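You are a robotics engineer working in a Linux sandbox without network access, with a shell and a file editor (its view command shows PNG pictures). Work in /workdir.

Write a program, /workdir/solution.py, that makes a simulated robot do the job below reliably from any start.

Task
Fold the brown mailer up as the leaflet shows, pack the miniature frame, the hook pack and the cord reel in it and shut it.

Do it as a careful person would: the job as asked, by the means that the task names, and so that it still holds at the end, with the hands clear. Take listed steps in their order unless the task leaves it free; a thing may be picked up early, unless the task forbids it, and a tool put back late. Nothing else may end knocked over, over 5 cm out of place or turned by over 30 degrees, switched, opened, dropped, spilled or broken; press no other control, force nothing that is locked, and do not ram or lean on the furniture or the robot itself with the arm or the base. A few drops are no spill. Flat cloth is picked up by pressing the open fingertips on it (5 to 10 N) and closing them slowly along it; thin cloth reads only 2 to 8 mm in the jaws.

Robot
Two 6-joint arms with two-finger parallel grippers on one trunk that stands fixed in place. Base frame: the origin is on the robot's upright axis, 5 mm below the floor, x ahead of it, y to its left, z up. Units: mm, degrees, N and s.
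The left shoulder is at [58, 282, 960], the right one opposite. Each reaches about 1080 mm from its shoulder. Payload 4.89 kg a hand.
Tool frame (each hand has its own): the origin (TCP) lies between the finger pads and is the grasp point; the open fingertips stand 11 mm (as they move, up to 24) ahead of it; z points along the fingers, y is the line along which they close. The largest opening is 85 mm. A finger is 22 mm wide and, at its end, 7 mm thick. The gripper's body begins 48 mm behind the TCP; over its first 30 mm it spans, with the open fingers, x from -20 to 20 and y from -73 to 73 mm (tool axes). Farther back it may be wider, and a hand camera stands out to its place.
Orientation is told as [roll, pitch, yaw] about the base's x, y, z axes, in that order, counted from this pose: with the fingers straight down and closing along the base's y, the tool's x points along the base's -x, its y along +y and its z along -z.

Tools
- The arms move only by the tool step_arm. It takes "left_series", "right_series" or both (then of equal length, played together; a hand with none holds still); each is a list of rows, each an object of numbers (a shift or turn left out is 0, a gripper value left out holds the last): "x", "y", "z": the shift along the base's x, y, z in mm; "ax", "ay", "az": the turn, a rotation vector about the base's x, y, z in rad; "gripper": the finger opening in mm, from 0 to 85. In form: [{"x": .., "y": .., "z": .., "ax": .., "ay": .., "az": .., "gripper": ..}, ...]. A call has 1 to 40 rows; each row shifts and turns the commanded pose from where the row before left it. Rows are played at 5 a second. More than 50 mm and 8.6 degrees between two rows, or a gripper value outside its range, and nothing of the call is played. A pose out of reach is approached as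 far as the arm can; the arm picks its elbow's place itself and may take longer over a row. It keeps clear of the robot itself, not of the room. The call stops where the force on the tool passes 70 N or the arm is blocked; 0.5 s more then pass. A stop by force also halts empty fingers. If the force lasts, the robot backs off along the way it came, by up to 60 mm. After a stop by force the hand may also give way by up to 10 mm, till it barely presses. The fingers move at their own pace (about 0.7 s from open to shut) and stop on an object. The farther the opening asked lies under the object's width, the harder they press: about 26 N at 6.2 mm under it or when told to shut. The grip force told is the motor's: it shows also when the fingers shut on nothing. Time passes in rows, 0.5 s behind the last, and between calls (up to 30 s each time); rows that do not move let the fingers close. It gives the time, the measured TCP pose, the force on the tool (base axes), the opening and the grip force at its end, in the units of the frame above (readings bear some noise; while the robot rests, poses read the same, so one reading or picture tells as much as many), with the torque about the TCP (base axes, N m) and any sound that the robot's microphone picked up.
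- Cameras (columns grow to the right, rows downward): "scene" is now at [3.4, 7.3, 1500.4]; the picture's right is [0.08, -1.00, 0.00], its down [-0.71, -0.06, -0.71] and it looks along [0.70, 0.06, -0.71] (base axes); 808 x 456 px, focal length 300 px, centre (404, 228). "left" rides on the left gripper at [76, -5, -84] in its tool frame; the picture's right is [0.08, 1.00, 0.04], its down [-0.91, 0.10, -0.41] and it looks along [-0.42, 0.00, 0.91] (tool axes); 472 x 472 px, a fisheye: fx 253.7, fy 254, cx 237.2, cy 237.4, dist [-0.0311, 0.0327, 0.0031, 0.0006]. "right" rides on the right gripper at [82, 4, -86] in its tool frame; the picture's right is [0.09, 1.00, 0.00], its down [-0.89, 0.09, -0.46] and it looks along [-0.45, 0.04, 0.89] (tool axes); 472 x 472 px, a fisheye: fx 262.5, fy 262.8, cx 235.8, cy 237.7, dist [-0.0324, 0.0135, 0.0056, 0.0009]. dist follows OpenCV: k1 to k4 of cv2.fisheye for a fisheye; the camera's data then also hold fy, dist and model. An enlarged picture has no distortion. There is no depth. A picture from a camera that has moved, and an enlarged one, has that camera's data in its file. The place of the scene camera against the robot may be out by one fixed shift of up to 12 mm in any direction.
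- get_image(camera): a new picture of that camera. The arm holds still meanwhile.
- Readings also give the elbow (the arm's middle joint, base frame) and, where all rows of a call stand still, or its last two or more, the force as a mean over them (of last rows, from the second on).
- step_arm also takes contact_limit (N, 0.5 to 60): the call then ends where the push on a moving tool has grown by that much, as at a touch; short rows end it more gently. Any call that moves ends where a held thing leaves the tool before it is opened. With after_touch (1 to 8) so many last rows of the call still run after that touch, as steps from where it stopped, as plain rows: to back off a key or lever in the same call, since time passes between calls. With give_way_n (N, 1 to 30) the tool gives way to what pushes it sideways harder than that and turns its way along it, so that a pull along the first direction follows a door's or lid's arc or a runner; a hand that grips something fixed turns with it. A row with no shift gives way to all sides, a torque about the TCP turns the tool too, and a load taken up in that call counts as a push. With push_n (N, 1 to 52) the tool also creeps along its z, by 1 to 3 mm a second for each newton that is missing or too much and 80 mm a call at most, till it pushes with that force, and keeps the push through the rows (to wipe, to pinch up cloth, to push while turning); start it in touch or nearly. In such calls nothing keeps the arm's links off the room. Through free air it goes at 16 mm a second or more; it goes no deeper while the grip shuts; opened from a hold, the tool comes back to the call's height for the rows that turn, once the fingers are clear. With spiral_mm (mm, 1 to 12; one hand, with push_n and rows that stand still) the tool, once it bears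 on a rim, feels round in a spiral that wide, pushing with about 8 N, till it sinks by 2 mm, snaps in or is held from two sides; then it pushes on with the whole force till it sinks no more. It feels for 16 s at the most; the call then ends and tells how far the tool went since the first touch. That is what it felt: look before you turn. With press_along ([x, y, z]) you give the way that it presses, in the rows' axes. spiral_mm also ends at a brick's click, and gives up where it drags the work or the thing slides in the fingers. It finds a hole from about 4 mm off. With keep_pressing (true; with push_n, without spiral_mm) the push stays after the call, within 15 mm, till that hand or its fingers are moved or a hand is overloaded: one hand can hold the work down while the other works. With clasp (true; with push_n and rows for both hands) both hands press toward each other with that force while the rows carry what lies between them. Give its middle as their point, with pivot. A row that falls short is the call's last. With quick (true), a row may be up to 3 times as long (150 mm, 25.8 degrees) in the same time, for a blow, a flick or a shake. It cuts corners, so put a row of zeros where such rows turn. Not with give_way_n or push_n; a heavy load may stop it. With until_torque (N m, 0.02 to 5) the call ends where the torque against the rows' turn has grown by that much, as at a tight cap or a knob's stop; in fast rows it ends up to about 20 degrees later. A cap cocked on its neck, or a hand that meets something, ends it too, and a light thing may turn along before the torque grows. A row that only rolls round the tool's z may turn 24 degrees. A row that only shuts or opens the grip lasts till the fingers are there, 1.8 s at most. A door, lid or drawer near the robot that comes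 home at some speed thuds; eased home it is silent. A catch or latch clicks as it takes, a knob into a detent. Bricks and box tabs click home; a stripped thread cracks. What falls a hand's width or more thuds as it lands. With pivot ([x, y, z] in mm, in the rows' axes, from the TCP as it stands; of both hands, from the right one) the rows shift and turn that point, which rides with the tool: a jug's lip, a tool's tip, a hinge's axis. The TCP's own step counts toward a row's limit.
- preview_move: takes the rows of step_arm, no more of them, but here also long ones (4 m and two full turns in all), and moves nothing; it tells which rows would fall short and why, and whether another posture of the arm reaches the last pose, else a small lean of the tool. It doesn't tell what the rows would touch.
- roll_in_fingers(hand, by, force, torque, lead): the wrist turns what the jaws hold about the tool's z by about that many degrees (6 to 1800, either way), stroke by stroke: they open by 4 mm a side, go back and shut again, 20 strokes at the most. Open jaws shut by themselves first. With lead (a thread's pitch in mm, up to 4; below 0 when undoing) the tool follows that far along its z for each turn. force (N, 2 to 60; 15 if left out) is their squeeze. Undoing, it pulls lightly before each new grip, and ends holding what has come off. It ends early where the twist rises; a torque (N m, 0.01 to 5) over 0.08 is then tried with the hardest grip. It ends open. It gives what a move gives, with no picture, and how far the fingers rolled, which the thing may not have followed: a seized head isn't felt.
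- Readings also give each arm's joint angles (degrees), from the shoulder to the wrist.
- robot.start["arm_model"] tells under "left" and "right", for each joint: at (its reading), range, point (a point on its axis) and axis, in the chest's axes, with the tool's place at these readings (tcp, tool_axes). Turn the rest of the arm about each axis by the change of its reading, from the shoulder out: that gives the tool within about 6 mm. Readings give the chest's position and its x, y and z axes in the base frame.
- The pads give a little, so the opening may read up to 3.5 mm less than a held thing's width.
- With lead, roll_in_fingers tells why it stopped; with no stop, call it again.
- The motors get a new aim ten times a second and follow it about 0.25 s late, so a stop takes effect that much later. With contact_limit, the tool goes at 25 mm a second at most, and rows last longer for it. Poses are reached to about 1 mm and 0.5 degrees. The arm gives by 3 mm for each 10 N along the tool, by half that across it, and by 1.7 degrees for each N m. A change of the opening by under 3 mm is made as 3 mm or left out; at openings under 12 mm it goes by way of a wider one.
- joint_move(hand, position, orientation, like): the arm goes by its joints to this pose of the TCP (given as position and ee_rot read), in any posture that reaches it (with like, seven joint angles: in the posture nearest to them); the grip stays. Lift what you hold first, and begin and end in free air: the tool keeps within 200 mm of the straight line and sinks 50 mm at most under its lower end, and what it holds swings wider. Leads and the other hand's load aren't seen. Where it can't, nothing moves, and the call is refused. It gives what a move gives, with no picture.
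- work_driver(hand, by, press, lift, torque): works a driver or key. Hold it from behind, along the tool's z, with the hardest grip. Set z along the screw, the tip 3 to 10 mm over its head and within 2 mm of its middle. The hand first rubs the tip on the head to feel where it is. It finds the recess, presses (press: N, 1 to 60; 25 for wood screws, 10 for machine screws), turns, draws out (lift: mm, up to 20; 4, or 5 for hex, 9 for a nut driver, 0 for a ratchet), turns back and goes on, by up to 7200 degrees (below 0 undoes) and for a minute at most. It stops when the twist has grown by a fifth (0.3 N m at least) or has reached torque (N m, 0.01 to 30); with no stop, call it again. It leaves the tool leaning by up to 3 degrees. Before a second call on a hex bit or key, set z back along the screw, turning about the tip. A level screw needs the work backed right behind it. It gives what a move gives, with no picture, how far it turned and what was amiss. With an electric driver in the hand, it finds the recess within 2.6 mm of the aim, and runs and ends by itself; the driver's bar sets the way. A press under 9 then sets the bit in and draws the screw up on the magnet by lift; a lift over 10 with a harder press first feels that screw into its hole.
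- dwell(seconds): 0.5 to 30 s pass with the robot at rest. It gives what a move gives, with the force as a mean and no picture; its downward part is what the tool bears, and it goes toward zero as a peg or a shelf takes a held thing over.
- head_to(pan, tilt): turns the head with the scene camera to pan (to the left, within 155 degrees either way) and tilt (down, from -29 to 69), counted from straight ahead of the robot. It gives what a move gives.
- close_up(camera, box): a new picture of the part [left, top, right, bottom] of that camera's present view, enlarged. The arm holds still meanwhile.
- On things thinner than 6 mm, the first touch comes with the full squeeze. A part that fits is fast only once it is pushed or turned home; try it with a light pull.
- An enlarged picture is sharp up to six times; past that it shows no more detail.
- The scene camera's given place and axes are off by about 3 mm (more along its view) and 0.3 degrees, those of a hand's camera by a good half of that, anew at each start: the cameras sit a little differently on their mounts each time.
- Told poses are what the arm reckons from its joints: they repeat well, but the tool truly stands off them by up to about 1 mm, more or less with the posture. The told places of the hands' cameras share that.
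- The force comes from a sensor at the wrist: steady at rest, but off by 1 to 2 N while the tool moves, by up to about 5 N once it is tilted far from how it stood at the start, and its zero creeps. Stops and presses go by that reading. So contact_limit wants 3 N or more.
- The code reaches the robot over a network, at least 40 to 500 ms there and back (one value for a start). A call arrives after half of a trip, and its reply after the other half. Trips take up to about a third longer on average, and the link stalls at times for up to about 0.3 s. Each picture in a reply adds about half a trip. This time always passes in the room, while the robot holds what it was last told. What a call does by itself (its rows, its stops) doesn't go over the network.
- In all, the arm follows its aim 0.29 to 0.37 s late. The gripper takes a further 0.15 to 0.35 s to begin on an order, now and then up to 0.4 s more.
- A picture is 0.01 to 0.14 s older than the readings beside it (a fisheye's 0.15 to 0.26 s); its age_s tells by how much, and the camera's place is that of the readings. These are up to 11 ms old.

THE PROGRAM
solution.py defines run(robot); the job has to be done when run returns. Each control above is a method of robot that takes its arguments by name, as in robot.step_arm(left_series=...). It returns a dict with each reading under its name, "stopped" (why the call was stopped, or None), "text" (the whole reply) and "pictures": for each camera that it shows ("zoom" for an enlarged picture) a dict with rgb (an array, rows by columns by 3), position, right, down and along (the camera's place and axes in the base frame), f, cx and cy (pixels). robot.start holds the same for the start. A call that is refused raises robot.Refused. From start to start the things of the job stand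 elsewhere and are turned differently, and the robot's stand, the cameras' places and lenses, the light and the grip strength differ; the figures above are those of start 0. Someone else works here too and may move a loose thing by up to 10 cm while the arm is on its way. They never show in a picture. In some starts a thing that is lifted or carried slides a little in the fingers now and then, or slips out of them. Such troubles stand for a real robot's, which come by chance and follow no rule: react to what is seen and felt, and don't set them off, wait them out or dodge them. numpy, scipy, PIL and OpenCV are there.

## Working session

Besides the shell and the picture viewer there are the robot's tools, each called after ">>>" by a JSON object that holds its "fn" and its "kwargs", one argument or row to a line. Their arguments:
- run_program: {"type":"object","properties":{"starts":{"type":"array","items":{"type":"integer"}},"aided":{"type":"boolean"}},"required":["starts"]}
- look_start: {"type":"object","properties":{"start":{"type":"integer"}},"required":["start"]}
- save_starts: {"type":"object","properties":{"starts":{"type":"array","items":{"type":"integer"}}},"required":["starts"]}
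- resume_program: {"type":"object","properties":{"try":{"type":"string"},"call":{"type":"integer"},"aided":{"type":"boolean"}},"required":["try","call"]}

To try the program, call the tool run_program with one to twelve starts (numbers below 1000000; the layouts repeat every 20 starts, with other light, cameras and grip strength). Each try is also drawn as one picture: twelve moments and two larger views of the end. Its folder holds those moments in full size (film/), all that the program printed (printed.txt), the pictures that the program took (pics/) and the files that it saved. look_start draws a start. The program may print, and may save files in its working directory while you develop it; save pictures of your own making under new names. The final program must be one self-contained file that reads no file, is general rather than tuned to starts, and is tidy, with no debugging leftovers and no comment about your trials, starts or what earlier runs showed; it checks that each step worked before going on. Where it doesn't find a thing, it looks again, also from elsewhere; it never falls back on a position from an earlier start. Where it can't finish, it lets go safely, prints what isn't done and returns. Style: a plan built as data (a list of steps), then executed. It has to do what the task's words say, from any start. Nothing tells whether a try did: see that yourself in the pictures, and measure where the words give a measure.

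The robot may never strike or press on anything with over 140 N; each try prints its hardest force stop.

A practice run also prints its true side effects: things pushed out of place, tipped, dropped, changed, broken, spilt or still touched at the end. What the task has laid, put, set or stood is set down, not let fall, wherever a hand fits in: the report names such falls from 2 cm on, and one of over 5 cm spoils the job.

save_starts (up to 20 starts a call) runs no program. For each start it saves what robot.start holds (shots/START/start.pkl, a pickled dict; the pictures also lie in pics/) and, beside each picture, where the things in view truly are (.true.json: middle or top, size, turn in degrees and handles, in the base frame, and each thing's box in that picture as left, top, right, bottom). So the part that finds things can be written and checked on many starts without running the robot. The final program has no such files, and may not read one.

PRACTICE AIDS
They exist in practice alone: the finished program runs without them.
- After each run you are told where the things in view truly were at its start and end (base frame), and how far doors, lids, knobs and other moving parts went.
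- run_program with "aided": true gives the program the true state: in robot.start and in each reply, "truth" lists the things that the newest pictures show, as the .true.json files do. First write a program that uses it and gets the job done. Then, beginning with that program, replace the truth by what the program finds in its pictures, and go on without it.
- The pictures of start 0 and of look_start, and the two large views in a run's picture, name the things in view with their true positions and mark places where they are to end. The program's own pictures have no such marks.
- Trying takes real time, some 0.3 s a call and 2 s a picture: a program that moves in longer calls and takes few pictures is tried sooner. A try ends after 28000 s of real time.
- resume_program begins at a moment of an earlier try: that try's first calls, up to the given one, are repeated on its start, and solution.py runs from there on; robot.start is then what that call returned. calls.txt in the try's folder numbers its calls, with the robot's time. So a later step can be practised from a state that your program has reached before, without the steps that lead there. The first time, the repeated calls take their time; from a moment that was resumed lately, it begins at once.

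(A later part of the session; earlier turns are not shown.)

```bash
cd /workdir; cat src/a_geometry.py src/b_rig.py
```

```text
"""Folds the brown mailer, packs the miniature frame, the hook pack and the cord reel in it, and shuts it.

A survey finds the blank, the table and what stands on it. From that a plan is built, a list of steps, and each
step is carried out and checked in turn. Mostly one hand holds the mailer while the other folds; as card springs
back, every crease is bent past its goal and kept there for a moment. Units: mm, degrees, N.
"""
import re
from collections import namedtuple
from itertools import product
from operator import itemgetter

import cv2
import numpy as np
from scipy.ndimage import distance_transform_edt
from scipy.optimize import least_squares
from scipy.spatial import cKDTree
from scipy.spatial.transform import Rotation

HANDS = ("left", "right")
DOWN = np.diag([-1.0, 1.0, -1.0])
OPEN = 85.0

# A hand's pose: the point midway between the fingertips, the tool's axes and the opening.
Pose = namedtuple("Pose", "tip axes grip")


def vec(*values):
    return np.array(values, float)


def sin(degrees):
    return np.sin(np.radians(degrees))


def cos(degrees):
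    return np.cos(np.radians(degrees))


def spin(axis, degrees):
    """The rotation about an axis, given as "x", "y", "z" or a unit vector."""
    if isinstance(axis, str):
        axis = np.eye(3)["xyz".index(axis)]
    return cv2.Rodrigues(np.radians(degrees) * np.asarray(axis, float))[0]


def tool_axes(camera, lean=0.0, toward=0.0):
    """Fingers down with the camera at one bearing, then the hand leant toward another."""
    return spin((-sin(toward), cos(toward), 0), lean) @ spin("z", camera - 180) @ DOWN


def finger_reach(grip):
    """How far the fingertips stand ahead of the TCP at an opening."""
    return np.sqrt(57.5 ** 2 - (grip / 2 - 5.5) ** 2) - 33.0


def tcp_of(pose):
    return pose.tip - pose.axes[:, 2] * finger_reach(pose.grip)


class Frame:
    """Axes at a place in the base frame; they may be mirrored, which mirrors a motion."""

    def __init__(self, origin, axes):
        self.origin, self.axes = np.asarray(origin, float), axes

    def point(self, local):
        return self.origin + np.asarray(local, float) @ self.axes.T

    def local(self, point):
        return (np.asarray(point, float) - self.origin) @ self.axes

    def pose(self, tip, axes, grip=0.0):
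        handed = np.diag([1.0, np.sign(np.linalg.det(self.axes)), 1.0])
        return Pose(self.point(tip), self.axes @ axes @ handed, float(grip))

    def moved(self, shift=(0, 0, 0), turn=0.0):
        return Frame(self.point(shift), self.axes @ spin("z", turn))

    def side(self, sign):
        return Frame(self.origin, self.axes @ np.diag([sign, 1.0, 1.0]))


# --- Moving the hands -------------------------------------------------------------------------------------------------


class Trouble(Exception):
    """A step cannot go on as planned."""


class Displaced(Trouble):
    """The mailer lies elsewhere than the plan takes for granted."""


class Rig:
    """Moves the hands along lists of poses and keeps the newest readings."""

    def __init__(self, robot):
        self.robot = robot
        self.state, self.clicks = dict(robot.start), 0
        self.aim = {hand: self.pose(hand) for hand in HANDS}

    def call(self, control, **arguments):
        """Calls one of the robot's controls, and notes its readings and the clicks that were heard."""
        reply = getattr(self.robot, control)(**arguments)
        self.state.update(reply)
        self.clicks += sum(line.count("click") for line in reply["text"].splitlines() if line.startswith("heard"))
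        return reply

    def width(self, hand):
        return float(np.clip(self.state[hand + "_width"], 0, OPEN))

    def force(self, hand):
        return vec(*self.state[hand + "_contact_force"])

    def pose(self, hand, grip=None):
        """The measured pose, with the tip reckoned for the measured or a given opening."""
        grip = self.width(hand) if grip is None else grip
        axes = Rotation.from_euler("xyz", self.state[hand + "_ee_rot"], degrees=True).as_matrix() @ DOWN
        return Pose(self.state[hand + "_position"] + axes[:, 2] * finger_reach(grip), axes, grip)

    def rows(self, paths, step, turn):
        """The rows that lead the hands through their poses together, and which pose each row heads for."""
        series, heading = {hand: [] for hand in paths}, []
        at = {hand: self.aim[hand] for hand in paths}
        for index, poses in enumerate(zip(*paths.values())):
            goals = dict(zip(paths, poses))
            changes = {hand: np.r_[tcp_of(goal) - tcp_of(at[hand]),
                                   Rotation.from_matrix(goal.axes @ at[hand].axes.T).as_rotvec()]
                       for hand, goal in goals.items()}
            count = 1 + int(max(max(np.linalg.norm(change[:3]) / step, np.degrees(np.linalg.norm(change[3:])) / turn)
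                                for change in changes.values()))
            for hand, change in changes.items():
                row = dict(zip(("x", "y", "z", "ax", "ay", "az"), (change / count).tolist()))
                grip = {"gripper": goals[hand].grip} if goals[hand].grip != at[hand].grip else {}
                series[hand] += [{**row, **grip}] + [row] * (count - 1)
            heading += [index] * count
            at = goals
        return series, heading

    def move(self, paths, step=45.0, turn=8.0, settle=0, holding=False, **options):
        """Plays {hand: pose or poses}; returns why it was stopped, or None.

        Unless the hand is meant to be holding something, it goes on when card slides out from between its fingers.
        """
        paths = {hand: [path] if isinstance(path, Pose) else path for hand, path in paths.items()}
        paths = {hand: path + path[-1:] * settle for hand, path in paths.items()}
        series, heading = self.rows(paths, step, turn)
        for first in range(0, len(heading), 40):
            reply = self.call("step_arm", **{hand + "_series": rows[first:first + 40] for hand, rows in series.items()}, **options)
            stopped = "out of reach" if "out of reach" in reply["text"] else reply["stopped"]
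            if stopped:
                break
        row = re.search(r"in row (\d+)", stopped or "")
        reached = heading[:first + (int(row[1]) if row else 40)][-1]
        for hand, path in paths.items():
            self.aim[hand] = path[reached]
        for hand in HANDS if stopped else paths if "push_n" in options else ():
            self.aim[hand] = self.pose(hand, self.aim[hand].grip)
        if stopped and "left the tool" in stopped and not holding:
            return self.move({hand: path[reached:] for hand, path in paths.items()}, step, turn, **options)
        return stopped
```

```bash
cd /workdir; cat src/c_sight.py
```

```text
# --- Seeing -----------------------------------------------------------------------------------------------------------

# The blank, in its own frame: x to its right, y toward the lid, z up from the table.
CARD = 3.0
HALF_X, HALF_Y = 88.2, 56.4
EAR_X, WING_X = 85.0, 77.0
WALL, LID, TUCK = 53.1, 109.5, 49.0
WALL_TOP, INNER = 6.8, 52.0

# A panel lies toward +y of its crease, which is its x axis; the crease has a place and a turn on the parent.
Panel = namedtuple("Panel", "name parent place turn mirror outline")


def even(*half):
    return list(half) + [(-x, y) for x, y in reversed(half)]


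def finely(outline, spacing=7.0):
    """An outline as points in the plane z = 0, about that far apart."""
    corners = np.c_[outline, np.zeros(len(outline))]
    return np.vstack([np.linspace(start, end, 1 + int(np.linalg.norm(end - start) / spacing), endpoint=False)
                      for start, end in zip(corners, np.roll(corners, -1, 0))])


def blank():
    """The mailer's panels, each after the one that it hangs on."""
    wall = even((86.5, 0), (86.5, WALL))
    ear = [(-3, 0), (-3, 54), (-37, 54), (-51.5, 29), (-51.5, 0)]
    wing = [(-2.5, 0), (-4.5, 13), (-12.5, 23), (-25.5, 33), (-48.5, 45), (-88.5, 45), (-102.5, 0)]
    panels = [Panel("floor", None, (0, 0), 0, 1, even((HALF_X, -HALF_Y), (HALF_X, HALF_Y))),
              Panel("front", "floor", (0, -HALF_Y), 180, -1, wall),
              Panel("back", "floor", (0, HALF_Y), 0, 1, wall),
              Panel("lid", "back", (0, WALL), 0, 1, even((78.5, 0), (78.5, LID))),
              Panel("tuck", "lid", (0, LID), 0, 1, even((73, 0), (73, 30), (67, 43), (54, TUCK)))]
    for side, sign in (("left", -1), ("right", 1)):
        panels += [Panel(side + " front ear", "front", (sign * EAR_X, 0), -90 * sign, sign, ear),
                   Panel(side + " back ear", "back", (sign * EAR_X, 0), -90 * sign, sign, ear),
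                   Panel(side + " wing", "lid", (sign * WING_X, 0), -90 * sign, sign, wing),
                   Panel(side + " outer", "floor", (sign * HALF_X, 0), -90 * sign, sign, even((59, 0), (59, WALL))),
                   Panel(side + " top", side + " outer", (0, WALL), 0, 1, even((54, 0), (54, WALL_TOP))),
                   Panel(side + " inner", side + " top", (0, WALL_TOP), 0, 1, even((54, 0), (54, INNER + 1)))]
    return [panel._replace(outline=finely(panel.outline)) for panel in panels]


PANELS = blank()


def slab(frame, outline, heights):
    """The outline at several heights: together they cover the solid in a picture."""
    return [frame.point(outline + (0, 0, height)) for height in heights]


def standing(state):
    return Frame((state["x"], state["y"], state["z"]), spin("z", state["yaw"]))


def place_of(frame):
    return dict(x=frame.origin[0], y=frame.origin[1], yaw=np.degrees(np.arctan2(frame.axes[1, 0], frame.axes[0, 0])))


def mailer_shape(state):
    """The mailer's faces for a state: its place, and the angles of the creases that are bent."""
    frames, faces = {None: standing(state).moved((0, 0, CARD / 2))}, []
    for panel in PANELS:
        crease = frames[panel.parent].moved((*panel.place, 0), panel.turn).side(panel.mirror)
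        frames[panel.name] = Frame(crease.origin, crease.axes @ spin("x", state.get(panel.name, 0)))
        faces += slab(frames[panel.name], panel.outline, (-CARD / 2, CARD / 2))
    return faces


def climb(score, state, steps, halvings):
    """Changes the named values by their steps, then by ever smaller ones, as long as the score rises."""
    best = score(state)
    for scale in 0.5 ** np.arange(halvings + 1):
        for _ in range(12):
            before = best
            for name, step in steps.items():
                for change in (step * scale, -step * scale):
                    trial = {**state, name: state.get(name, 0) + change}
                    value = score(trial)
                    if value > best:
                        state, best = trial, value
                        break
            if best == before:
                break
    return state


def tint_of(rgb):
    """Log ratios red to green and green to blue: they stay the same in light and shade."""
    logs = np.log(cv2.GaussianBlur(rgb.astype(np.float32), (0, 0), 1.0) + 2)
    return logs[..., :2] - logs[..., 1:]


def ramp(values, zero, one):
    return np.clip((values - zero) / (one - zero), 0, 1)


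def sample(layer, pixels):
    return cv2.remap(layer.astype(np.float32), pixels.astype(np.float32), None, cv2.INTER_LINEAR)


class View:
    """A picture with its camera, and how much each pixel looks like card or like the table.

    Colours are judged against the table's tint or, while that is not known, against the picture's usual one.
    """

    def __init__(self, picture, green, error):
        self.picture, self.rgb = picture, np.asarray(picture["rgb"])
        self.correct(error)
        self.tint = tint_of(self.rgb)
        self.bright = cv2.GaussianBlur(self.rgb.max(2).astype(np.float32), (0, 0), 1.0)
        green = np.median(self.tint[self.bright > 40], 0) if green is None else green
        self.red, self.yellow = np.moveaxis(self.tint - green, 2, 0)
        self.lit = ramp(self.bright, 18, 36)
        self.card = self.lit * ramp(self.red + self.yellow, 0.2, 0.32) * ramp(self.yellow, 0.65, 0.5) * ramp(self.yellow, 0, 0.06)
        self.table = (self.lit * ramp(self.red - self.yellow / 2, 0.12, 0.07) * ramp(abs(self.yellow), 0.2, 0.12)
                      * ramp(self.red, -0.25, -0.15) * (1 - self.card))
        self.blue = self.lit * ramp(self.yellow, -0.2, -0.36)

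    def correct(self, error):
        """Shifts the camera along its own axes (mm) and turns it about them (degrees)."""
        told = np.column_stack([self.picture[name] for name in ("right", "down", "along")])
        self.position = self.picture["position"] + told @ error[:3]
        self.axes = told @ cv2.Rodrigues(np.radians(vec(*error[3:])))[0]

    def pixels(self, points):
        """Where points of the room show in the picture."""
        picture = self.picture
        x, y, z = ((points - self.position) @ self.axes).T
        if picture.get("model") == "fisheye":
            radius = np.maximum(np.hypot(x, y), 1e-6)
            angle = np.minimum(np.arctan2(radius, z), 1.6)
            scale = angle * np.polyval([*picture["dist"][::-1], 1], angle ** 2) / radius
        else:
            scale = 1 / np.maximum(z, 1)
        return np.c_[picture["f"] * x * scale + picture["cx"], picture.get("fy", picture["f"]) * y * scale + picture["cy"]]

    def pixel_size(self, points):
        return np.linalg.norm(points - self.position, axis=-1) / self.picture["f"]

    def cover(self, faces):
        """The mask of the pixels that these faces cover."""
        mask = np.zeros(self.rgb.shape[:2], np.uint8)
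        corners = np.round(self.pixels(np.vstack(faces)) * 16).astype(np.int32)
        for face in np.split(corners, np.cumsum([len(face) for face in faces])[:-1]):
            cv2.fillPoly(mask, [face], 1, shift=4)
        return mask

    def from_above(self, layer, grid):
        """A layer of the picture at a grid of points in the room."""
        return sample(layer, self.pixels(grid.reshape(-1, 3)).reshape(*grid.shape[:2], 2))

    def edges(self, faces, inside, outside, reach):
        """The faces' points that lie on their outline, its normals there, and where the picture shows the edge."""
        points = np.vstack(faces)
        at = self.pixels(points)
        along = self.pixels(points + np.vstack([np.roll(face, -1, 0) - np.roll(face, 1, 0) for face in faces]) / 50) - at
        normal = along[:, ::-1] * (1, -1) / np.linalg.norm(along, axis=1, keepdims=True).clip(1e-9)
        covered = sample(self.cover(faces), at[:, None] + vec(-5, -1.7, 1.7, 5)[:, None] * normal[:, None])
        outward = covered @ (1, 1, -1, -1)
        normal *= np.sign(outward)[:, None]
        offsets = np.arange(-reach - 3, reach + 4)
        lines = at[:, None] + offsets[:, None] * normal[:, None]
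        colours = sample(self.rgb, lines)
        likeness = sample(inside, lines)[:, :-6] * sample(outside, lines)[:, 6:]
        best = (likeness * np.linalg.norm(colours[:, 4:-2] - colours[:, 2:-4], axis=2)).argmax(1)
        across = colours[np.arange(len(at))[:, None], best[:, None] + np.arange(7)]
        contrast = across[:, 0] - across[:, 6]
        shares = ((across - across[:, 6:]) * contrast[:, None]).sum(2) / (contrast ** 2).sum(1, keepdims=True).clip(1)
        found = at + (offsets[best] + shares.clip(0, 1).sum(1) - 0.5)[:, None] * normal
        seen = np.flatnonzero((abs(outward) > 1.7) & (likeness[np.arange(len(at)), best] > 0.4))
        return seen, normal[seen], found[seen]


def grid_on(frame, xs, ys):
    x, y = np.meshgrid(xs, ys)
    return frame.point(np.stack([x, y, 0 * x], -1))


def table_tint(view, mailer):
    """The tint of the table top round the flat blank's lid."""
    grid = grid_on(standing(mailer), np.arange(-220, 221, 4), np.arange(70, 300, 4))
    bare = view.lit * (1 - view.card) * (1 - view.cover(mailer_shape(mailer)))
    tints = view.from_above(view.tint, grid)[view.from_above(bare, grid) > 0.9]
    return np.median(tints[tints[:, 0] <= np.percentile(tints[:, 0], 70)], 0)


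def fit_mailer(views, state, steps, halvings, guesses=()):
    """The state whose outline holds the most card and the least table, and the share of card within it."""
    layers = [(view.card - view.table - 0.25 * view.lit * (1 - view.card - view.table)).astype(np.float32) for view in views]

    def score(trial):
        faces = mailer_shape(trial)
        return sum(float((layer * view.cover(faces)).sum()) for view, layer in zip(views, layers))
    state = climb(score, max(({**state, **guess} for guess in ({}, *guesses)), key=score), steps, halvings)
    masks = [view.cover(mailer_shape(state)) for view in views]
    card = sum((view.card * mask).sum() for view, mask in zip(views, masks))
    table = sum((view.table * mask).sum() for view, mask in zip(views, masks))
    return state, card / max(card + table, 0.25 * sum(mask.sum() for mask in masks), 1)


def evidence(views, state, other):
    """From -1 to 1, how much the pictures speak for one state where its outline differs from the other's."""
    differences = [view.cover(mailer_shape(state)).astype(int) - view.cover(mailer_shape(other)) for view in views]
    favour = sum(((view.card - view.table) * difference).sum() for view, difference in zip(views, differences))
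    return favour / max(sum(abs(difference).sum() for difference in differences), 1500)


def fit_edges(views, layers, shape, state, spreads):
    """Changes the named values, each by about its spread at most, till the shape's outline lies on the edges seen."""
    def changed(changes):
        return {**state, **{name: state.get(name, 0) + change * spread for (name, spread), change in zip(spreads.items(), changes)}}

    def misfit(changes):
        points = np.vstack(shape(changed(changes)))
        gaps = np.concatenate([((view.pixels(points[seen]) - found) * normal).sum(1) * view.pixel_size(points[seen])
                               for view, (seen, normal, found) in zip(views, marks)])
        return np.r_[gaps / np.sqrt(1 + (gaps / leeway) ** 2) / 2.5, changes]
    changes = np.zeros(len(spreads))
    for reach, leeway in ((10, 6.0), (6, 3.0), (4, 2.0)):
        faces = shape(changed(changes))
        marks = [view.edges(faces, *layers(view), reach) for view in views]
        changes = least_squares(misfit, changes, max_nfev=8).x
    shape(changed(changes))
    return changed(changes)


def card_layers(view):
    """What lies inside the mailer's outline, and what outside: the table or the floor."""
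    return view.card, np.maximum(view.table, ramp(view.bright, 50, 65) * ramp(view.yellow, -0.03, -0.1))


def fit_cameras(views, state):
    """The blank's state, and how each camera sits off its told place, from {camera: views} of it."""
    def errors(trial):
        return {camera: [trial.get((camera, index), 0) for index in range(6)] for camera in views}

    def shape(trial):
        for camera, error in errors(trial).items():
            for view in views[camera]:
                view.correct(error)
        return mailer_shape(trial)
    spreads = {(camera, index): spread for camera in views
               for index, spread in enumerate([1.8] * 3 + [0.2] * 3 if camera in HANDS else [8] * 3 + [0.3] * 3)}
    fitted = fit_edges(sum(views.values(), []), card_layers, shape, state, {"x": 10, "y": 10, "yaw": 3, **spreads})
    return {name: fitted[name] for name in state}, errors(fitted)


def find_blank(view, height):
    """Searches the room in front of the robot for the flat blank."""
    cell, half = 6.0, 50
    grid = grid_on(Frame((0, 0, height), np.eye(3)), np.arange(-50, 1300, cell), np.arange(-850, 850, cell))
    layer = view.from_above(2 * view.card - view.lit, grid)
    matches = []
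    for yaw in range(-180, 180, 5):
        shape = np.zeros((2 * half + 1, 2 * half + 1), np.float32)
        for face in mailer_shape(dict(x=half * cell, y=half * cell, z=0, yaw=yaw)):
            cv2.fillPoly(shape, [np.round(face[:, :2] / cell).astype(np.int32)], 1)
        pattern = 2 * shape - cv2.dilate(shape, np.ones((13, 13)))
        _, value, _, (column, row) = cv2.minMaxLoc(cv2.matchTemplate(layer, pattern, cv2.TM_CCORR))
        matches.append((value, *grid[row + half, column + half], yaw))
    state = dict(zip(("x", "y", "z", "yaw"), max(matches)[1:]))
    return fit_mailer([view], state, dict(x=8, y=8, yaw=3), 3)


def find_corner(view, mailer):
    """The frame at the table's corner nearest the mailer's front left: x along the front edge, y into the top."""
    cell, half = 2.0, 250
    marks = cell * np.arange(half, -half - 1, -1)
    bare = 1 - cv2.dilate(view.cover(mailer_shape(mailer)), np.ones((5, 5)))
    layers = view.from_above(np.dstack([bare * view.table, bare * (1 - view.table)]), grid_on(standing(mailer), marks, marks))
    corners = []
    for turn in np.arange(-45, 45, 0.5):
        turned = cv2.warpAffine(layers, cv2.getRotationMatrix2D((half, half), turn, 1), layers.shape[:2])
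        edges = sum((np.roll(turned[..., 0], 2, axis) * np.roll(turned[..., 1], -2, axis)).cumsum(1 - axis) for axis in (0, 1))
        _, value, _, (column, row) = cv2.minMaxLoc(edges[half:, half:])
        corners.append((value, turn, -cell * column, -cell * row))
    _, turn, x, y = max(corners)
    return standing(mailer).moved(turn=turn).moved((x, y, 0))


def sheet(*corners):
    """A four-sided face in space, as points along its edges."""
    corners = vec(*corners)
    return np.linspace(corners, np.roll(corners, -1, 0), 40, endpoint=False, axis=1).reshape(-1, 3)


def table_top(view, corner):
    return view.cover([corner.point(sheet((6, 6, 0), (1100, 6, 0), (1100, 590, 0), (6, 590, 0)))])


def leaflet_shape(state):
    """The leaflet's wedge, from the middle of its foot."""
    return [standing(state).point(sheet((-210, 0, 0), (210, 0, 0), (210, deep, high), (-210, deep, high)))
            for deep, high in ((135, 265), (190, 265), (190, 170), (190, 80), (190, 0))]


def case_shape(state):
    """The white box frame that stands by, and the bars of its open glass door."""
    body = [sheet((-118, -134, high), (118, -134, high), (118, 134, high), (-118, 134, high)) for high in (0, 18, 36, 54)]
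    bars = [sheet((x, y, 54), (x + 22, y, 54), (x + 22, y + 69, 312), (x, y + 69, 312)) for x in (-118, 96) for y in (134, 148)]
    return [standing(state).point(face * state["size"]) for face in body + bars]


def find_obstacles(view, corner):
    """The faces of the leaflet, the wall behind it, and the box frame with its door and knob."""
    layer = table_top(view, corner) * (1 - 2 * view.table - 1.5 * view.card)

    def fit(shape, guesses, steps):
        def score(trial):
            return (layer * view.cover(shape(trial))).sum() if abs(trial["size"] - 1) < 0.09 else -np.inf
        return max((climb(score, {**place_of(guess), "z": corner.origin[2], "size": 1}, steps, 2) for guess in guesses), key=score)
    leaflet = fit(leaflet_shape, [corner.moved((250, 450, 0))], dict(x=20, y=20))
    grid = grid_on(corner, np.arange(150, 1000, 10.0), np.arange(20, 420, 10.0))
    lining = cv2.blur(view.from_above(view.blue, grid), (17, 17), borderType=cv2.BORDER_CONSTANT)
    middle = Frame(grid.reshape(-1, 3)[lining.argmax()], corner.axes)
    case = fit(case_shape, [middle.moved(turn=turn) for turn in range(-60, 61, 30)], dict(x=16, y=16, yaw=8, size=0.04))
    door = [standing(case).point(face * case["size"]) for face in (sheet((-118, 148, 54), (118, 148, 54), (118, 217, 312), (-118, 217, 312)),
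                                                                   sheet((-8, 210, 295), (8, 210, 295), (8, 236, 295), (-8, 236, 295)))]
    wall = standing(leaflet).point(sheet((-600, 190, 0), (800, 190, 0), (800, 190, 700), (-600, 190, 700)))
    return leaflet_shape(leaflet) + case_shape(case) + door + [wall]


# The things to pack: rough length, width and height, and whether they are round.
Kind = namedtuple("Kind", "length width height round")
ITEMS = {"miniature frame": Kind(74, 54, 17, False), "hook pack": Kind(48, 34, 17, False), "cord reel": Kind(40, 40, 18, True)}


def item_outline(name, state, margin=0.0):
    if ITEMS[name].round:
        return (state["width"] / 2 + margin) * np.array([(cos(angle), sin(angle), 0) for angle in range(0, 360, 8)])
    return finely(even((1, -1), (1, 1)), 0.13) * (state["length"] / 2 + margin, state["width"] / 2 + margin, 0)


def item_shape(name, state, margin=0.0):
    return slab(standing(state), item_outline(name, state, margin), np.linspace(0, ITEMS[name].height, 5))


def spot_item(view, name, grid, clear, coloured):
    """The place in a grid that looks most like the item's top with table round it, and how much it does."""
    kind, cell, half = ITEMS[name], np.linalg.norm(grid[0, 1] - grid[0, 0]), 24
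    yellow, blue = view.lit * ramp(view.yellow, 0.45, 0.7), view.blue
    other = view.lit * np.clip(1 - view.table - view.card - yellow, 0, 1)
    rim, middle = {"miniature frame": (other - blue, 1 - view.card - yellow), "hook pack": (yellow, yellow),
                   "cord reel": (1.5 * blue, other - blue / 2)}[name]
    layers = (clear * middle, rim, view.table + view.card / 2) if coloured else (1 - view.table, view.lit - view.table, view.table)
    layers = [view.from_above(layer, grid + (0, 0, kind.height)) for layer in layers]
    matches = []
    for yaw in [0] if kind.round else range(0, 180, 10):
        masks = np.zeros((4, 2 * half + 1, 2 * half + 1), np.float32)
        for mask, margin in zip(masks, (-7, -1, 5, 14)):
            outline = item_outline(name, kind._asdict(), margin) @ spin("z", yaw)[:2].T
            cv2.fillPoly(mask, [np.round(16 * (outline / cell + half)).astype(np.int32)], 1, shift=4)
        zones = masks[0], masks[1] - masks[0], masks[3] - masks[2]
        shares = [cv2.matchTemplate(layer, zone / zone.sum(), cv2.TM_CCORR).clip(0, 1) for layer, zone in zip(layers, zones)]
        _, value, _, (column, row) = cv2.minMaxLoc(shares[0] * shares[1] ** 2 * shares[2] ** (1 if coloured else 6))
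        matches.append((value, *grid[row + half, column + half], yaw))
    value, *place = max(matches)
    return dict(zip(("x", "y", "z", "yaw"), place), length=kind.length, width=kind.width), value


def fit_item(view, name, spotted, mailer, clear):
    """The place, turn and size whose outline holds the most that is neither the table nor the mailer."""
    near_mailer = cv2.dilate(view.cover(mailer_shape(mailer)), np.ones((15, 15)))
    layer = clear * (view.lit - 2 * view.table - 2 * view.card * near_mailer).astype(np.float32)
    kind = ITEMS[name]

    def score(trial):
        stretch = max(abs(trial["length"] / kind.length - 1), abs(trial["width"] / kind.width - 1))
        if stretch > 0.14 or np.hypot(trial["x"] - spotted["x"], trial["y"] - spotted["y"]) > 18:
            return -np.inf
        return float((layer * view.cover(item_shape(name, trial, 1))).sum())
    if kind.round:
        return climb(score, spotted, dict(x=3, y=3, width=2), 3)
    state = max((climb(score, {**spotted, "yaw": spotted["yaw"] + turn}, dict(x=3, y=3, yaw=10), 2) for turn in (0, 45, 90, 135)), key=score)
    return climb(score, state, dict(x=2, y=2, yaw=4, length=2, width=2), 3)
```

```bash
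cd /workdir; cat src/d_folds.py
```

```text
# --- Holding and folding ----------------------------------------------------------------------------------------------


def chain(lengths, angles, offset=CARD / 2):
    """The end of hinged panels that lie toward -y of a crease along x, offset toward their outside."""
    point, slope = vec(0, 0, CARD / 2), 0.0
    for length, angle in zip(lengths, angles):
        slope += angle
        point += length * vec(0, -cos(slope), sin(slope))
    return point - offset * vec(0, sin(slope), cos(slope))


class Scoop:
    """Poses that bring a corner of the outer finger's pad to a flap, in the frame of its crease."""

    def __init__(self, crease, camera):
        self.crease, self.camera = crease, camera

    def __call__(self, point, roll, lean, yaw=0.0, grip=OPEN, corner=-11.0):
        turn = spin("x", lean) @ spin("y", roll) @ spin("z", yaw)
        return self.crease.pose(point - turn @ vec(corner, -grip / 2, 0), turn @ tool_axes(self.camera), grip)


def shifted(pose, shift):
    return pose._replace(tip=pose.tip + shift)


def raised(pose, height):
    return shifted(pose, vec(0, 0, height))


def backed(pose, distance):
    return shifted(pose, -distance * pose.axes[:, 2])


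def along_arc(frame, distance, turn):
    """The blank's frame after it has slid forward and turned about the middle of its card."""
    return frame.moved((distance * sin(turn / 2), 42 - distance * cos(turn / 2), 0), turn).moved((0, -42, 0))


def pushers(frames, stances, gap=0.0, height=0.0):
    """Both hands' poses behind the blank; a stance is a point on its rear edges and the hand's inward lean."""
    return {hand: [frame.side(side).pose((x, y + 11 + gap, height + 8 * abs(sin(lean))), tool_axes(270, lean, 180)) for frame in frames]
            for hand, side, ((x, y), lean) in zip(HANDS, (-1, 1), stances)}


OTHER = {"left": "right", "right": "left"}
HOME = dict(x=0.0, y=0.0, z=0.0, yaw=0.0)
REST_CAMERA = 255

# How a hand keeps the mailer still.
Hold = namedtuple("Hold", "way hand arguments", defaults=((),))
# What the other hand does meanwhile, and the crease angles that this leaves. Afterwards its camera, turned to the
# bearing "look", must not show the angles of a miss, and the measured creases must have their least angles.
Step = namedtuple("Step", "goal hold hand action arguments leaves miss least look", defaults=({}, {}, {}, REST_CAMERA))


class Folder:
    """The moves that hold and fold the mailer, laid out in its own frame."""

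    def __init__(self, rig):
        self.rig, self.held = rig, None
        self.mailer = dict(HOME)

    def own(self, hand):
        """The mailer's frame, mirrored so that +x is the side of this hand."""
        return standing(self.mailer).side(1 if hand == "right" else -1)

    def go(self, hand, path, **options):
        """Moves one hand; any stop but a touch that was asked for is a trouble."""
        stopped = self.rig.move({hand: path}, **options)
        if stopped and ("contact_limit" not in options or "left the tool" in stopped or "reach" in stopped):
            raise Trouble(stopped)
        return stopped

    def rest_pose(self, hand, camera=REST_CAMERA):
        return self.own(hand).pose((165, 20 * sin(camera) - 20, 175), tool_axes(camera, 10, 0), self.rig.aim[hand].grip)

    def feel(self, hand, direction, force, distance):
        """Goes on in small steps till that force opposes the hand, friction from below aside; returns the force."""
        unloaded = self.rig.force(hand)
        for _ in np.arange(0, distance, 1.2):
            self.go(hand, shifted(self.rig.aim[hand], 1.2 * direction), settle=3)
            load = self.rig.force(hand) - unloaded
            if -load @ direction - max(load[2], 0) * (direction[2] >= 0) > force:
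                return -load @ direction
        raise Trouble("nothing was felt where the card should be")

    def expect(self, condition, complaint):
        if not condition:
            raise Trouble(complaint)

    def expect_width(self, hand, least, most):
        width = self.rig.width(hand)
        self.expect(least <= width <= most, f"the {hand} jaws read {width:.0f} mm, not {least:.0f} to {most:.0f}")

    def press(self, hand, force, path=None, settle=7, **options):
        self.go(hand, path or self.rig.aim[hand], settle=settle, push_n=force, press_along=[0, 0, -1], **options)

    def perform(self, step):
        """Does a step's fold and brings the hand back to where it can look at it."""
        getattr(self, step.action)(step.hand, *step.arguments)
        self.go(step.hand, self.rest_pose(step.hand, step.look))
        self.mailer.update(step.leaves)

    def change_hold(self, hold):
        """Lets go of another hold and takes this one; tells whether it is new."""
        if hold == self.held:
            return False
        if self.held:
            self.release(self.held)
        self.held = hold
        if hold:
            getattr(self, hold.way)(hold.hand, *hold.arguments)
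        return True

    def release(self, hold):
        """Eases a hold off and takes the hand to its rest."""
        self.held = None
        self.press(hold.hand, 2)
        if hold.way.startswith("pinch"):
            clear = raised(self.rig.aim[hold.hand], 2.5)
            self.go(hold.hand, [clear] + [clear._replace(grip=14)] * 4 + [raised(clear, 8)._replace(grip=40)], settle=3)
        self.lift_off(hold.hand)
        self.go(hold.hand, self.rest_pose(hold.hand))

    def lift_off(self, hand, height=100):
        self.go(hand, raised(self.rig.aim[hand], height), step=25)
        self.rig.aim[hand] = self.rig.pose(hand, self.rig.aim[hand].grip)

    def recheck(self, leeway=20):
        """Makes sure that the mailer is where it is thought to be; this needs cameras."""

    def hover(self, hand, pose):
        """Goes to a pose from which the mailer is about to be taken."""
        self.go(hand, pose)
        self.recheck()

    def go_both(self, paths, **options):
        stopped = self.rig.move(paths, **options)
        self.expect(not stopped, stopped)

    def shove(self, distance, turn, stances):
        """Pushes the flat blank forward along an arc, with a fingertip on each side."""
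        start = standing(self.mailer)
        end = along_arc(start, distance, turn)
        self.go_both(pushers([start], stances, 4, 100))
        self.go_both(pushers([start], stances, 4, 25))
        self.recheck()
        start = standing(self.mailer)
        self.go_both(pushers([start], stances, 4, 5), contact_limit=8)
        paths = pushers([along_arc(start, share * distance, share * turn) for share in np.linspace(0, 1, 6)], stances)
        for hand, path in paths.items():
            bearing = self.feel(hand, vec(0, 0, -1), 2, 12)
            paths[hand] = [raised(pose, self.rig.aim[hand].tip[2] - pose.tip[2] + (bearing - 5) / 3) for pose in path]
        self.go_both(paths, step=5, settle=2)
        self.go_both(pushers([end], stances, 6, 0))
        self.mailer.update(place_of(end))
        self.go_both(pushers([end], stances, 6, 100))
        self.go_both({hand: self.rest_pose(hand) for hand in HANDS})
        self.recheck(10)

    def press_floor(self, hand, tip, axes):
        """Holds the mailer down with the shut fingertips on its floor."""
        self.hover(hand, raised(self.own(hand).pose(tip, axes), 100))
        self.go(hand, self.own(hand).pose(tip, axes))
        self.press(hand, 12, settle=4)
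        self.press(hand, 35, keep_pressing=True)

    def press_floor_front(self, hand):
        self.press_floor(hand, (0, -25, 9), tool_axes(0, 32, 270))

    def press_floor_side(self, hand):
        self.press_floor(hand, (30, 8, 9), tool_axes(270, 20, 0))

    def handle(self, hand, tilt=0.0):
        """The pose that pinches the front wall, with the mailer tipped that far toward this hand."""
        pivot = self.own(hand).moved((HALF_X, 0, 0))
        pivot = Frame(pivot.origin, pivot.axes @ spin("y", tilt))
        return pivot.pose((39 - HALF_X, -HALF_Y, 8), tool_axes(0, 18, 0))

    def pinch_front(self, hand, place):
        """Takes the mailer by its front wall, slides it to its place and holds it down there."""
        self.hover(hand, raised(self.handle(hand), 100)._replace(grip=54))
        self.go(hand, self.handle(hand)._replace(grip=54))
        self.go(hand, self.handle(hand), settle=4)
        self.expect_width(hand, 1.5, 6)
        self.mailer.update(place, front=90)
        self.go(hand, self.handle(hand), step=10, turn=4)
        self.press(hand, 30, keep_pressing=True)

    def lid_slope(self):
        """How far the lid leans toward the front from upright."""
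        return self.mailer["back"] + self.mailer.get("lid", -20) - 90

    def lid_crease(self, hand):
        """The lid's crease, with the upright lid at 90 degrees and +x toward this hand's side."""
        return self.own(hand).moved((0, HALF_Y, WALL), 180).side(-1)

    def on_tuck(self, hand, lid, tuck, depth, across=0.0, lean=0.0, grip=0.0):
        """The pose astride the tuck, that deep from its edge, for a slope of the lid and an angle of the tuck."""
        point = chain((LID, TUCK - depth), (90 + lid, tuck), 0) + (across, 0, 0)
        return self.lid_crease(hand).pose(point, spin("x", -lid - tuck) @ tool_axes(0, lean, 0), grip)

    def astride_tuck(self, hand, depth, across):
        """Comes down over the tuck's edge and shuts the fingers that deep on the card."""
        lid = self.lid_slope()
        self.go(hand, [raised(self.rest_pose(hand), 80), self.on_tuck(hand, lid, -lid, -35, across, 15, OPEN),
                       self.on_tuck(hand, lid, 10, 30, across, 15, OPEN)])
        self.go(hand, [self.on_tuck(hand, lid, 0, reach, across, 15, 14) for reach in (30, 30, 30, 30, depth)], step=12)
        self.go(hand, self.on_tuck(hand, lid, 0, depth, across, 15), settle=3)
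        self.expect_width(hand, 1.5, 6)

    def pinch_lid(self, hand):
        """Holds the open lid by its top, across the tuck."""
        self.hover(hand, self.rest_pose(hand))
        self.astride_tuck(hand, 62, -20)
        self.press(hand, 8, keep_pressing=True)

    def press_side(self, hand):
        """Holds the mailer down with one finger on this hand's side, at the height of the walls."""
        pose = vec(86, 0, WALL + CARD + 4) + 20 * vec(cos(38), 0, -sin(38)), tool_axes(270, 38, 0), 40
        self.hover(hand, backed(self.own(hand).pose(*pose), 80))
        self.go(hand, self.own(hand).pose(*pose))
        self.press(hand, 25, keep_pressing=True)

    def lift_tuck(self, hand, crease):
        """Presses a pad against the tuck's edge and rolls it up; returns the scoop for the edge as felt."""
        length = WALL + LID + TUCK
        above = Scoop(crease, 0)(vec(0, -length - 6, 4), 0, 3, -5)
        self.go(hand, [raised(above, 90), above], settle=3)
        bearing = self.feel(hand, vec(0, 0, -1), 1.5, 10)
        self.go(hand, shifted(self.rig.aim[hand], crease.axes @ vec(0, 2, bearing / 2.5)), settle=3)
        push = self.feel(hand, crease.axes[:, 1], 2.5, 14)
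        scoop = Scoop(Frame(crease.point((0, -6 - (push - 3.5) / 2, 4)) + self.rig.aim[hand].tip - above.tip, crease.axes), 0)
        stages = [(3.4, 0, 6, 3, -5), (6.7, 0, 16, 6, -4), (10, 0.8, 25, 10, -2), (16, 1.2, 25, 15, 0), (25, 2, 25, 20, 0)]
        self.go(hand, [scoop(chain([length + give], [np.degrees(np.arcsin(lift / length))]), *turn)
                       for lift, give, *turn in stages], turn=4)
        return scoop

    def raise_back(self, hand):
        """Scoops the tuck up, pinches it, and draws the back wall up by the taut lid."""
        rig = self.rig
        crease = self.own(hand).side(-1).moved((0, HALF_Y, 0), 180)
        scoop = self.lift_tuck(hand, crease)
        self.go(hand, [scoop(chain((WALL, LID, TUCK + 2), (min(10, 0.7 * lid), lid, 4)), 25, min(40, 20 + lid / 2))
                       for lid in (10, 20, 30, 40, 50)], step=15)
        self.go(hand, [scoop(chain((WALL, LID, TUCK - depth), (10, 50, 2)), roll, 40, grip=grip)
                       for roll, depth, grip in ((12, 10, OPEN), (0, 20, OPEN), (0, 20, 60), (0, 20, 35), (0, 20, 15), (0, 20, 0))],
                step=8, settle=4)
        self.expect_width(hand, 1.5, 6)
        outward = rig.aim[hand].tip - crease.point((0, 0, CARD / 2))
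        self.feel(hand, outward / np.linalg.norm(outward), 5, 18)
        _, y, z = crease.local(rig.aim[hand].tip)
        slope = np.degrees(np.arctan2(z - CARD / 2, -y))

        def carried(angle, slack=-2):
            return crease.pose(chain([np.hypot(y, z - CARD / 2) - slack], [angle], 0) + (11, 0, 0),
                               spin("x", 90 - min(angle, 98)) @ tool_axes(0))
        self.go(hand, [carried(angle) for angle in np.linspace(slope, 112, 8)], step=15, settle=18, holding=True)
        self.go(hand, [carried(angle, 3) for angle in (98, 85)], step=20)
        free = carried(85, 3)._replace(grip=50)
        self.go(hand, [free, free, free, backed(free, 70)], step=20)
        self.go(hand, self.beside_lid(hand))

    def beside_lid(self, hand):
        return self.own(hand).pose((170, 40, 250), tool_axes(340))

    def set_back(self, hand):
        """Pushes the lid on from behind, then bends the back wall far over, so that it springs back to upright."""
        crease = self.own(hand).side(-1).moved((0, HALF_Y, 0), 180)

        def behind(angle, radius, lean=30):
            return crease.pose(chain([radius], [angle], CARD / 2 + 8 * min(1, abs(150 - angle) / 50)), spin("x", lean) @ tool_axes(0))
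        start = min(self.mailer["back"] + 0.75 * self.mailer.get("lid", 0) - 16, 55)
        self.go(hand, [self.beside_lid(hand), raised(behind(start, 225, 10), 60), behind(start, 225, 15), behind(start, 190, 22)])
        self.go(hand, [behind(angle, 190) for angle in (60, 72, 85, 100)] + [behind(100, 42)], step=15)
        self.go(hand, [behind(angle, 42) for angle in np.linspace(112, 170, 6)], step=5, settle=25)
        self.go(hand, [behind(120, 42), behind(90, 42, 35), behind(75, 42, 35), behind(70, 120, 25), behind(70, 260, 10)], step=25)
        self.go(hand, self.beside_lid(hand))

    def raise_front(self, hand, camera):
        """Lifts the front wall from beyond the table's edge and bends it over the floor."""
        scoop = Scoop(self.own(hand).moved((26, -HALF_Y, 0)), camera)

        def on_edge(angle, radius):
            return backed(scoop(chain([radius], [angle]), 0, 27, grip=60, corner=0), -14)

        def on_face(angle, offset=CARD / 2):
            return scoop(chain([38], [angle], offset), 0, 30, grip=60, corner=0)
        self.go(hand, [raised(on_edge(0, WALL + 15), 100), on_edge(0, WALL + 15)])
        self.go(hand, [on_edge(angle, WALL - 2) for angle in (0, 15, 30, 45, 60)], step=6)
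        self.go(hand, [on_face(angle) for angle in np.linspace(75, 142, 5)], step=6, settle=20)
        self.go(hand, [on_face(110), on_face(85), on_face(70, 8), backed(on_face(70, 8), 70)], step=20)

    def fold_ear(self, hand, end):
        """Sweeps the front (-1) or back (1) ear on this hand's side into the box."""
        side = self.own(hand)
        hinge = Frame(side.point((EAR_X, HALF_Y * end, 0)), side.axes @ np.diag([1.0, -end, 1.0]))
        axes = tool_axes(270, 40, 12) if end < 0 else tool_axes(90, 42, 30)

        def beside(angle, radius, height):
            normal = vec(sin(angle), -cos(angle), 0)
            offset = 11 * abs(normal @ axes[:, 0]) + 9 * abs(normal @ axes[:, 1]) + CARD / 2
            return hinge.pose(vec(radius * cos(angle), radius * sin(angle), height) + offset * normal, axes)
        halfway = self.rest_pose(hand, 300 + 40 * end)
        self.go(hand, [halfway, hinge.pose((80, 50, 85), axes), hinge.pose((80, -55, 70), axes), hinge.pose((38, -55, 30), axes)])
        stages = [(-25, 48, 28), (0, 48, 28), (20, 47, 24), (40, 45, 19), (60, 43, 14), (80, 42, 11), (100, 42, 11), (120, 42, 11), (140, 42, 11), (165, 42, 11)]
        self.go(hand, [beside(*stage) for stage in stages], step=8, settle=25)
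        self.go(hand, [beside(145, 40, 11), beside(125, 37, 11), beside(100, 35, 11), raised(beside(95, 35, 11), 70)], step=15)
        self.go(hand, halfway)

    def square_back(self, hand):
        """Pushes the back wall upright again, by the lid's wing."""
        side = self.own(hand)
        axes = tool_axes(270, 40, 0)
        self.go(hand, [side.pose(tip, axes) for tip in ((160, 0, 105), (160, 120, 105), (112, 120, 105))])
        self.go(hand, [side.pose(tip, axes) for tip in ((112, 70, 105), (112, 95, 105), (160, 95, 105))], step=10)

    def raise_side(self, hand):
        """Gets a finger under the side flap while the holder tips the mailer, and pushes the outer wall upright."""
        holder = OTHER[hand]
        scoop = Scoop(self.own(hand).moved((HALF_X, 11, 0), 90).side(-1), 0)
        length = WALL + WALL_TOP + INNER
        outside, under = (scoop(vec(0, -reach, 12), 0, 45) for reach in (length + 20, length - 14))
        self.go(hand, [raised(outside, 90), outside])
        self.press(holder, 2)
        self.go(holder, raised(self.handle(holder, 7), 2), turn=2)
        self.go(hand, under)
        self.go(holder, raised(self.handle(holder), -1), turn=2)
        self.press(holder, 30, keep_pressing=True)
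        self.go(hand, [scoop(chain([length - 12], [angle], CARD / 2 + 10 * max(0, 1 - angle / 35)), 0, 45)
                       for angle in (15, 25, 35, 45, 55)], step=15)
        self.go(hand, [scoop(chain([radius], [angle]), 0, 42)
                       for angle, radius in ((72, 90), (85, 70), (90, 44), (93, 44))], step=12, settle=20)
        self.go(hand, [scoop(chain([radius], [angle]), 0, 42) for angle, radius in ((85, 70), (70, 100), (60, 125), (60, 140))], step=20)

    def roll_side(self, hand):
        """Rolls the inner wall over the ears with one finger, while the other backs the outer wall."""
        crease = self.own(hand).moved((HALF_X, 0, 0), 90).side(-1)

        def inner_pad(outer, top, inner, radius, lean, grip, offset=CARD / 2):
            point = chain((WALL, WALL_TOP, radius), (outer, top, inner), offset)
            return crease.pose(point - spin("x", lean) @ vec(0, grip / 2, 0), spin("x", lean) @ tool_axes(0), grip)
        start = inner_pad(42, 5, 0, 40, 40, 0, 12)
        outside = shifted(start, -18 * crease.axes[:, 1])
        self.go(hand, [raised(outside, 70), outside, outside, start])
        stages = [(70, 8, 5, 40, 40, 0, 9), (85, 20, 10, 38, 30, 0, 9), (88, 40, 15, 36, 20, 50, 7), (88, 65, 20, 34, 15, 58, 3),
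                  (90, 80, 30, 34, 10, 52), (90, 85, 40, 34, 6, 43), (90, 90, 52, 36, -3, 36)]
        self.go(hand, [inner_pad(*stage) for stage in stages for _ in range(3)], step=8)
        self.expect(np.linalg.norm(self.rig.force(hand)) < 18, "the inner wall does not roll over")
        self.seat_tabs(hand)

    def seat_tabs(self, hand):
        """Squeezes the double wall and rocks the jaws, which lifts the tabs over the floor and lets them into their slots."""
        side = self.own(hand)

        def astride(lean, gap, grip=0, depth=32):
            rim = vec(HALF_X + CARD / 2, 0, WALL + CARD)
            return side.pose(rim + spin("y", -lean) @ vec(-gap / 2, 0, -depth), tool_axes(270, lean, 180), grip)
        clicks = self.rig.clicks
        self.go(hand, astride(11, 36, 36), step=4, turn=3)
        for lean in (11, 7, 3, 0):
            self.go(hand, astride(lean, 13 + 0.8 * lean), step=3, turn=2, settle=3)
            if self.rig.width(hand) < 10.5 + 32 * sin(lean):
                break
        for lean in (14, 18, 22):
            self.go(hand, astride(lean, 9 + 0.62 * lean, depth=32 + lean / 4), step=3, turn=3, settle=2)
        self.go(hand, [astride(22, 24, 38)] * 3 + [astride(0, 10, 38)])
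        top = side.pose((EAR_X - 2, 0, WALL + CARD + 4), tool_axes(270))
        self.go(hand, [raised(top, 8)._replace(grip=38), raised(top, 8)], settle=2)
        self.go(hand, top)
        self.press(hand, 25, settle=12)
        self.lift_off(hand)
        self.expect(self.rig.clicks > clicks, "the tabs did not click home")

    def fold_wing(self, hand):
        """Sweeps the wing on this hand's side round to the lid's inner face."""
        crease = self.lid_crease(hand)
        lid = Frame(crease.point((WING_X, 0, CARD / 2)), crease.axes @ spin("x", -self.lid_slope()))
        axes = spin("x", -10) @ tool_axes(90, 45, 25)

        def beside(angle, gap=0.0):
            normal = vec(sin(angle), -cos(angle), 0)
            offset = 11 * abs(normal @ axes[:, 0]) + 9 * abs(normal @ axes[:, 1]) + CARD / 2 + gap
            return lid.pose(vec(36 * cos(angle), 36 * sin(angle), 66) + offset * normal, axes)
        self.go(hand, [self.rest_pose(hand, 320), lid.pose((90, 40, 80), axes), lid.pose((85, -28, 70), axes), beside(0, 14)])
        self.go(hand, [beside(angle) for angle in np.linspace(0, 161, 9)], step=8, settle=25)
        self.go(hand, [beside(140), beside(110), beside(80), beside(70, 40)], step=15)
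        self.go(hand, self.rest_pose(hand, 320))

    def fold_tuck(self, hand):
        """Pinches the tuck and turns it about its crease."""
        self.astride_tuck(hand, 41, 15)

        def bent(share):
            return self.on_tuck(hand, self.lid_slope() * (1 - share) - 60 * share, 112 * share, 41, 15, 15)
        self.go(hand, [bent(share) for share in np.linspace(0.1, 1, 10)], step=10, settle=22, holding=True)
        self.go(hand, [bent(share) for share in (0.85, 0.7, 0.55)], step=15)
        free = self.rig.aim[hand]._replace(grip=50)
        self.go(hand, [free, free, free, backed(free, 70), raised(backed(free, 70), 30)], step=20)

    def shut_lid(self, hand):
        """Swings the lid over with one finger, guides the tuck in behind the front wall with the other, and lets go."""
        crease = self.lid_crease(hand)

        def on_lid(lid, lean, grip=0.0, offset=CARD / 2):
            turn = spin("x", lean)
            return crease.pose(chain([LID - 25], [90 + lid], offset) + turn @ vec(0, grip / 2, 0), turn @ tool_axes(0), grip)

        def astride(lid, tuck):
            _, y, z = chain((LID, 20), (90 + lid, tuck)) - chain([LID - 25], [90 + lid], 4)
            return on_lid(lid, np.degrees(np.arctan2(z, y)), np.hypot(y, z), 4)
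        start = shifted(on_lid(-55, 15, 0, 14), -45 * crease.axes[:, 1])
        self.go(hand, [self.beside_lid(hand), raised(start, 140), start])
        self.go(hand, [on_lid(-25, 40, 0, 10), on_lid(0, 40, 0, 9)], step=12)
        self.go(hand, [on_lid(lid, 38, 0, CARD / 2 + 8 * abs(sin(52 - lid))) for lid in (15, 30, 45, 58)], step=8)
        self.go(hand, [on_lid(58, 38, grip, 3) for grip in (14, 14, 28, 28, 42, 42)])
        for lid, tuck in ((58, 60), (58, 85), (58, 102), (58, 118), (66, 118), (75, 116)):
            self.go(hand, astride(lid, tuck), step=6, turn=4, settle=2)
        for lid, lean, grip in ((76, 10, 40), (80, 0, 50), (85, 0, 50), (90, 0, 50), (92, 0, 50)):
            self.go(hand, on_lid(lid, -lean, grip), step=5, settle=2)
        self.expect(self.rig.pose(hand, 50).tip[2] < on_lid(86, 0).tip[2], "something keeps the lid from going down")
        self.go(hand, [raised(self.rig.aim[hand], 70), self.rest_pose(hand)])
        self.change_hold(None)
```

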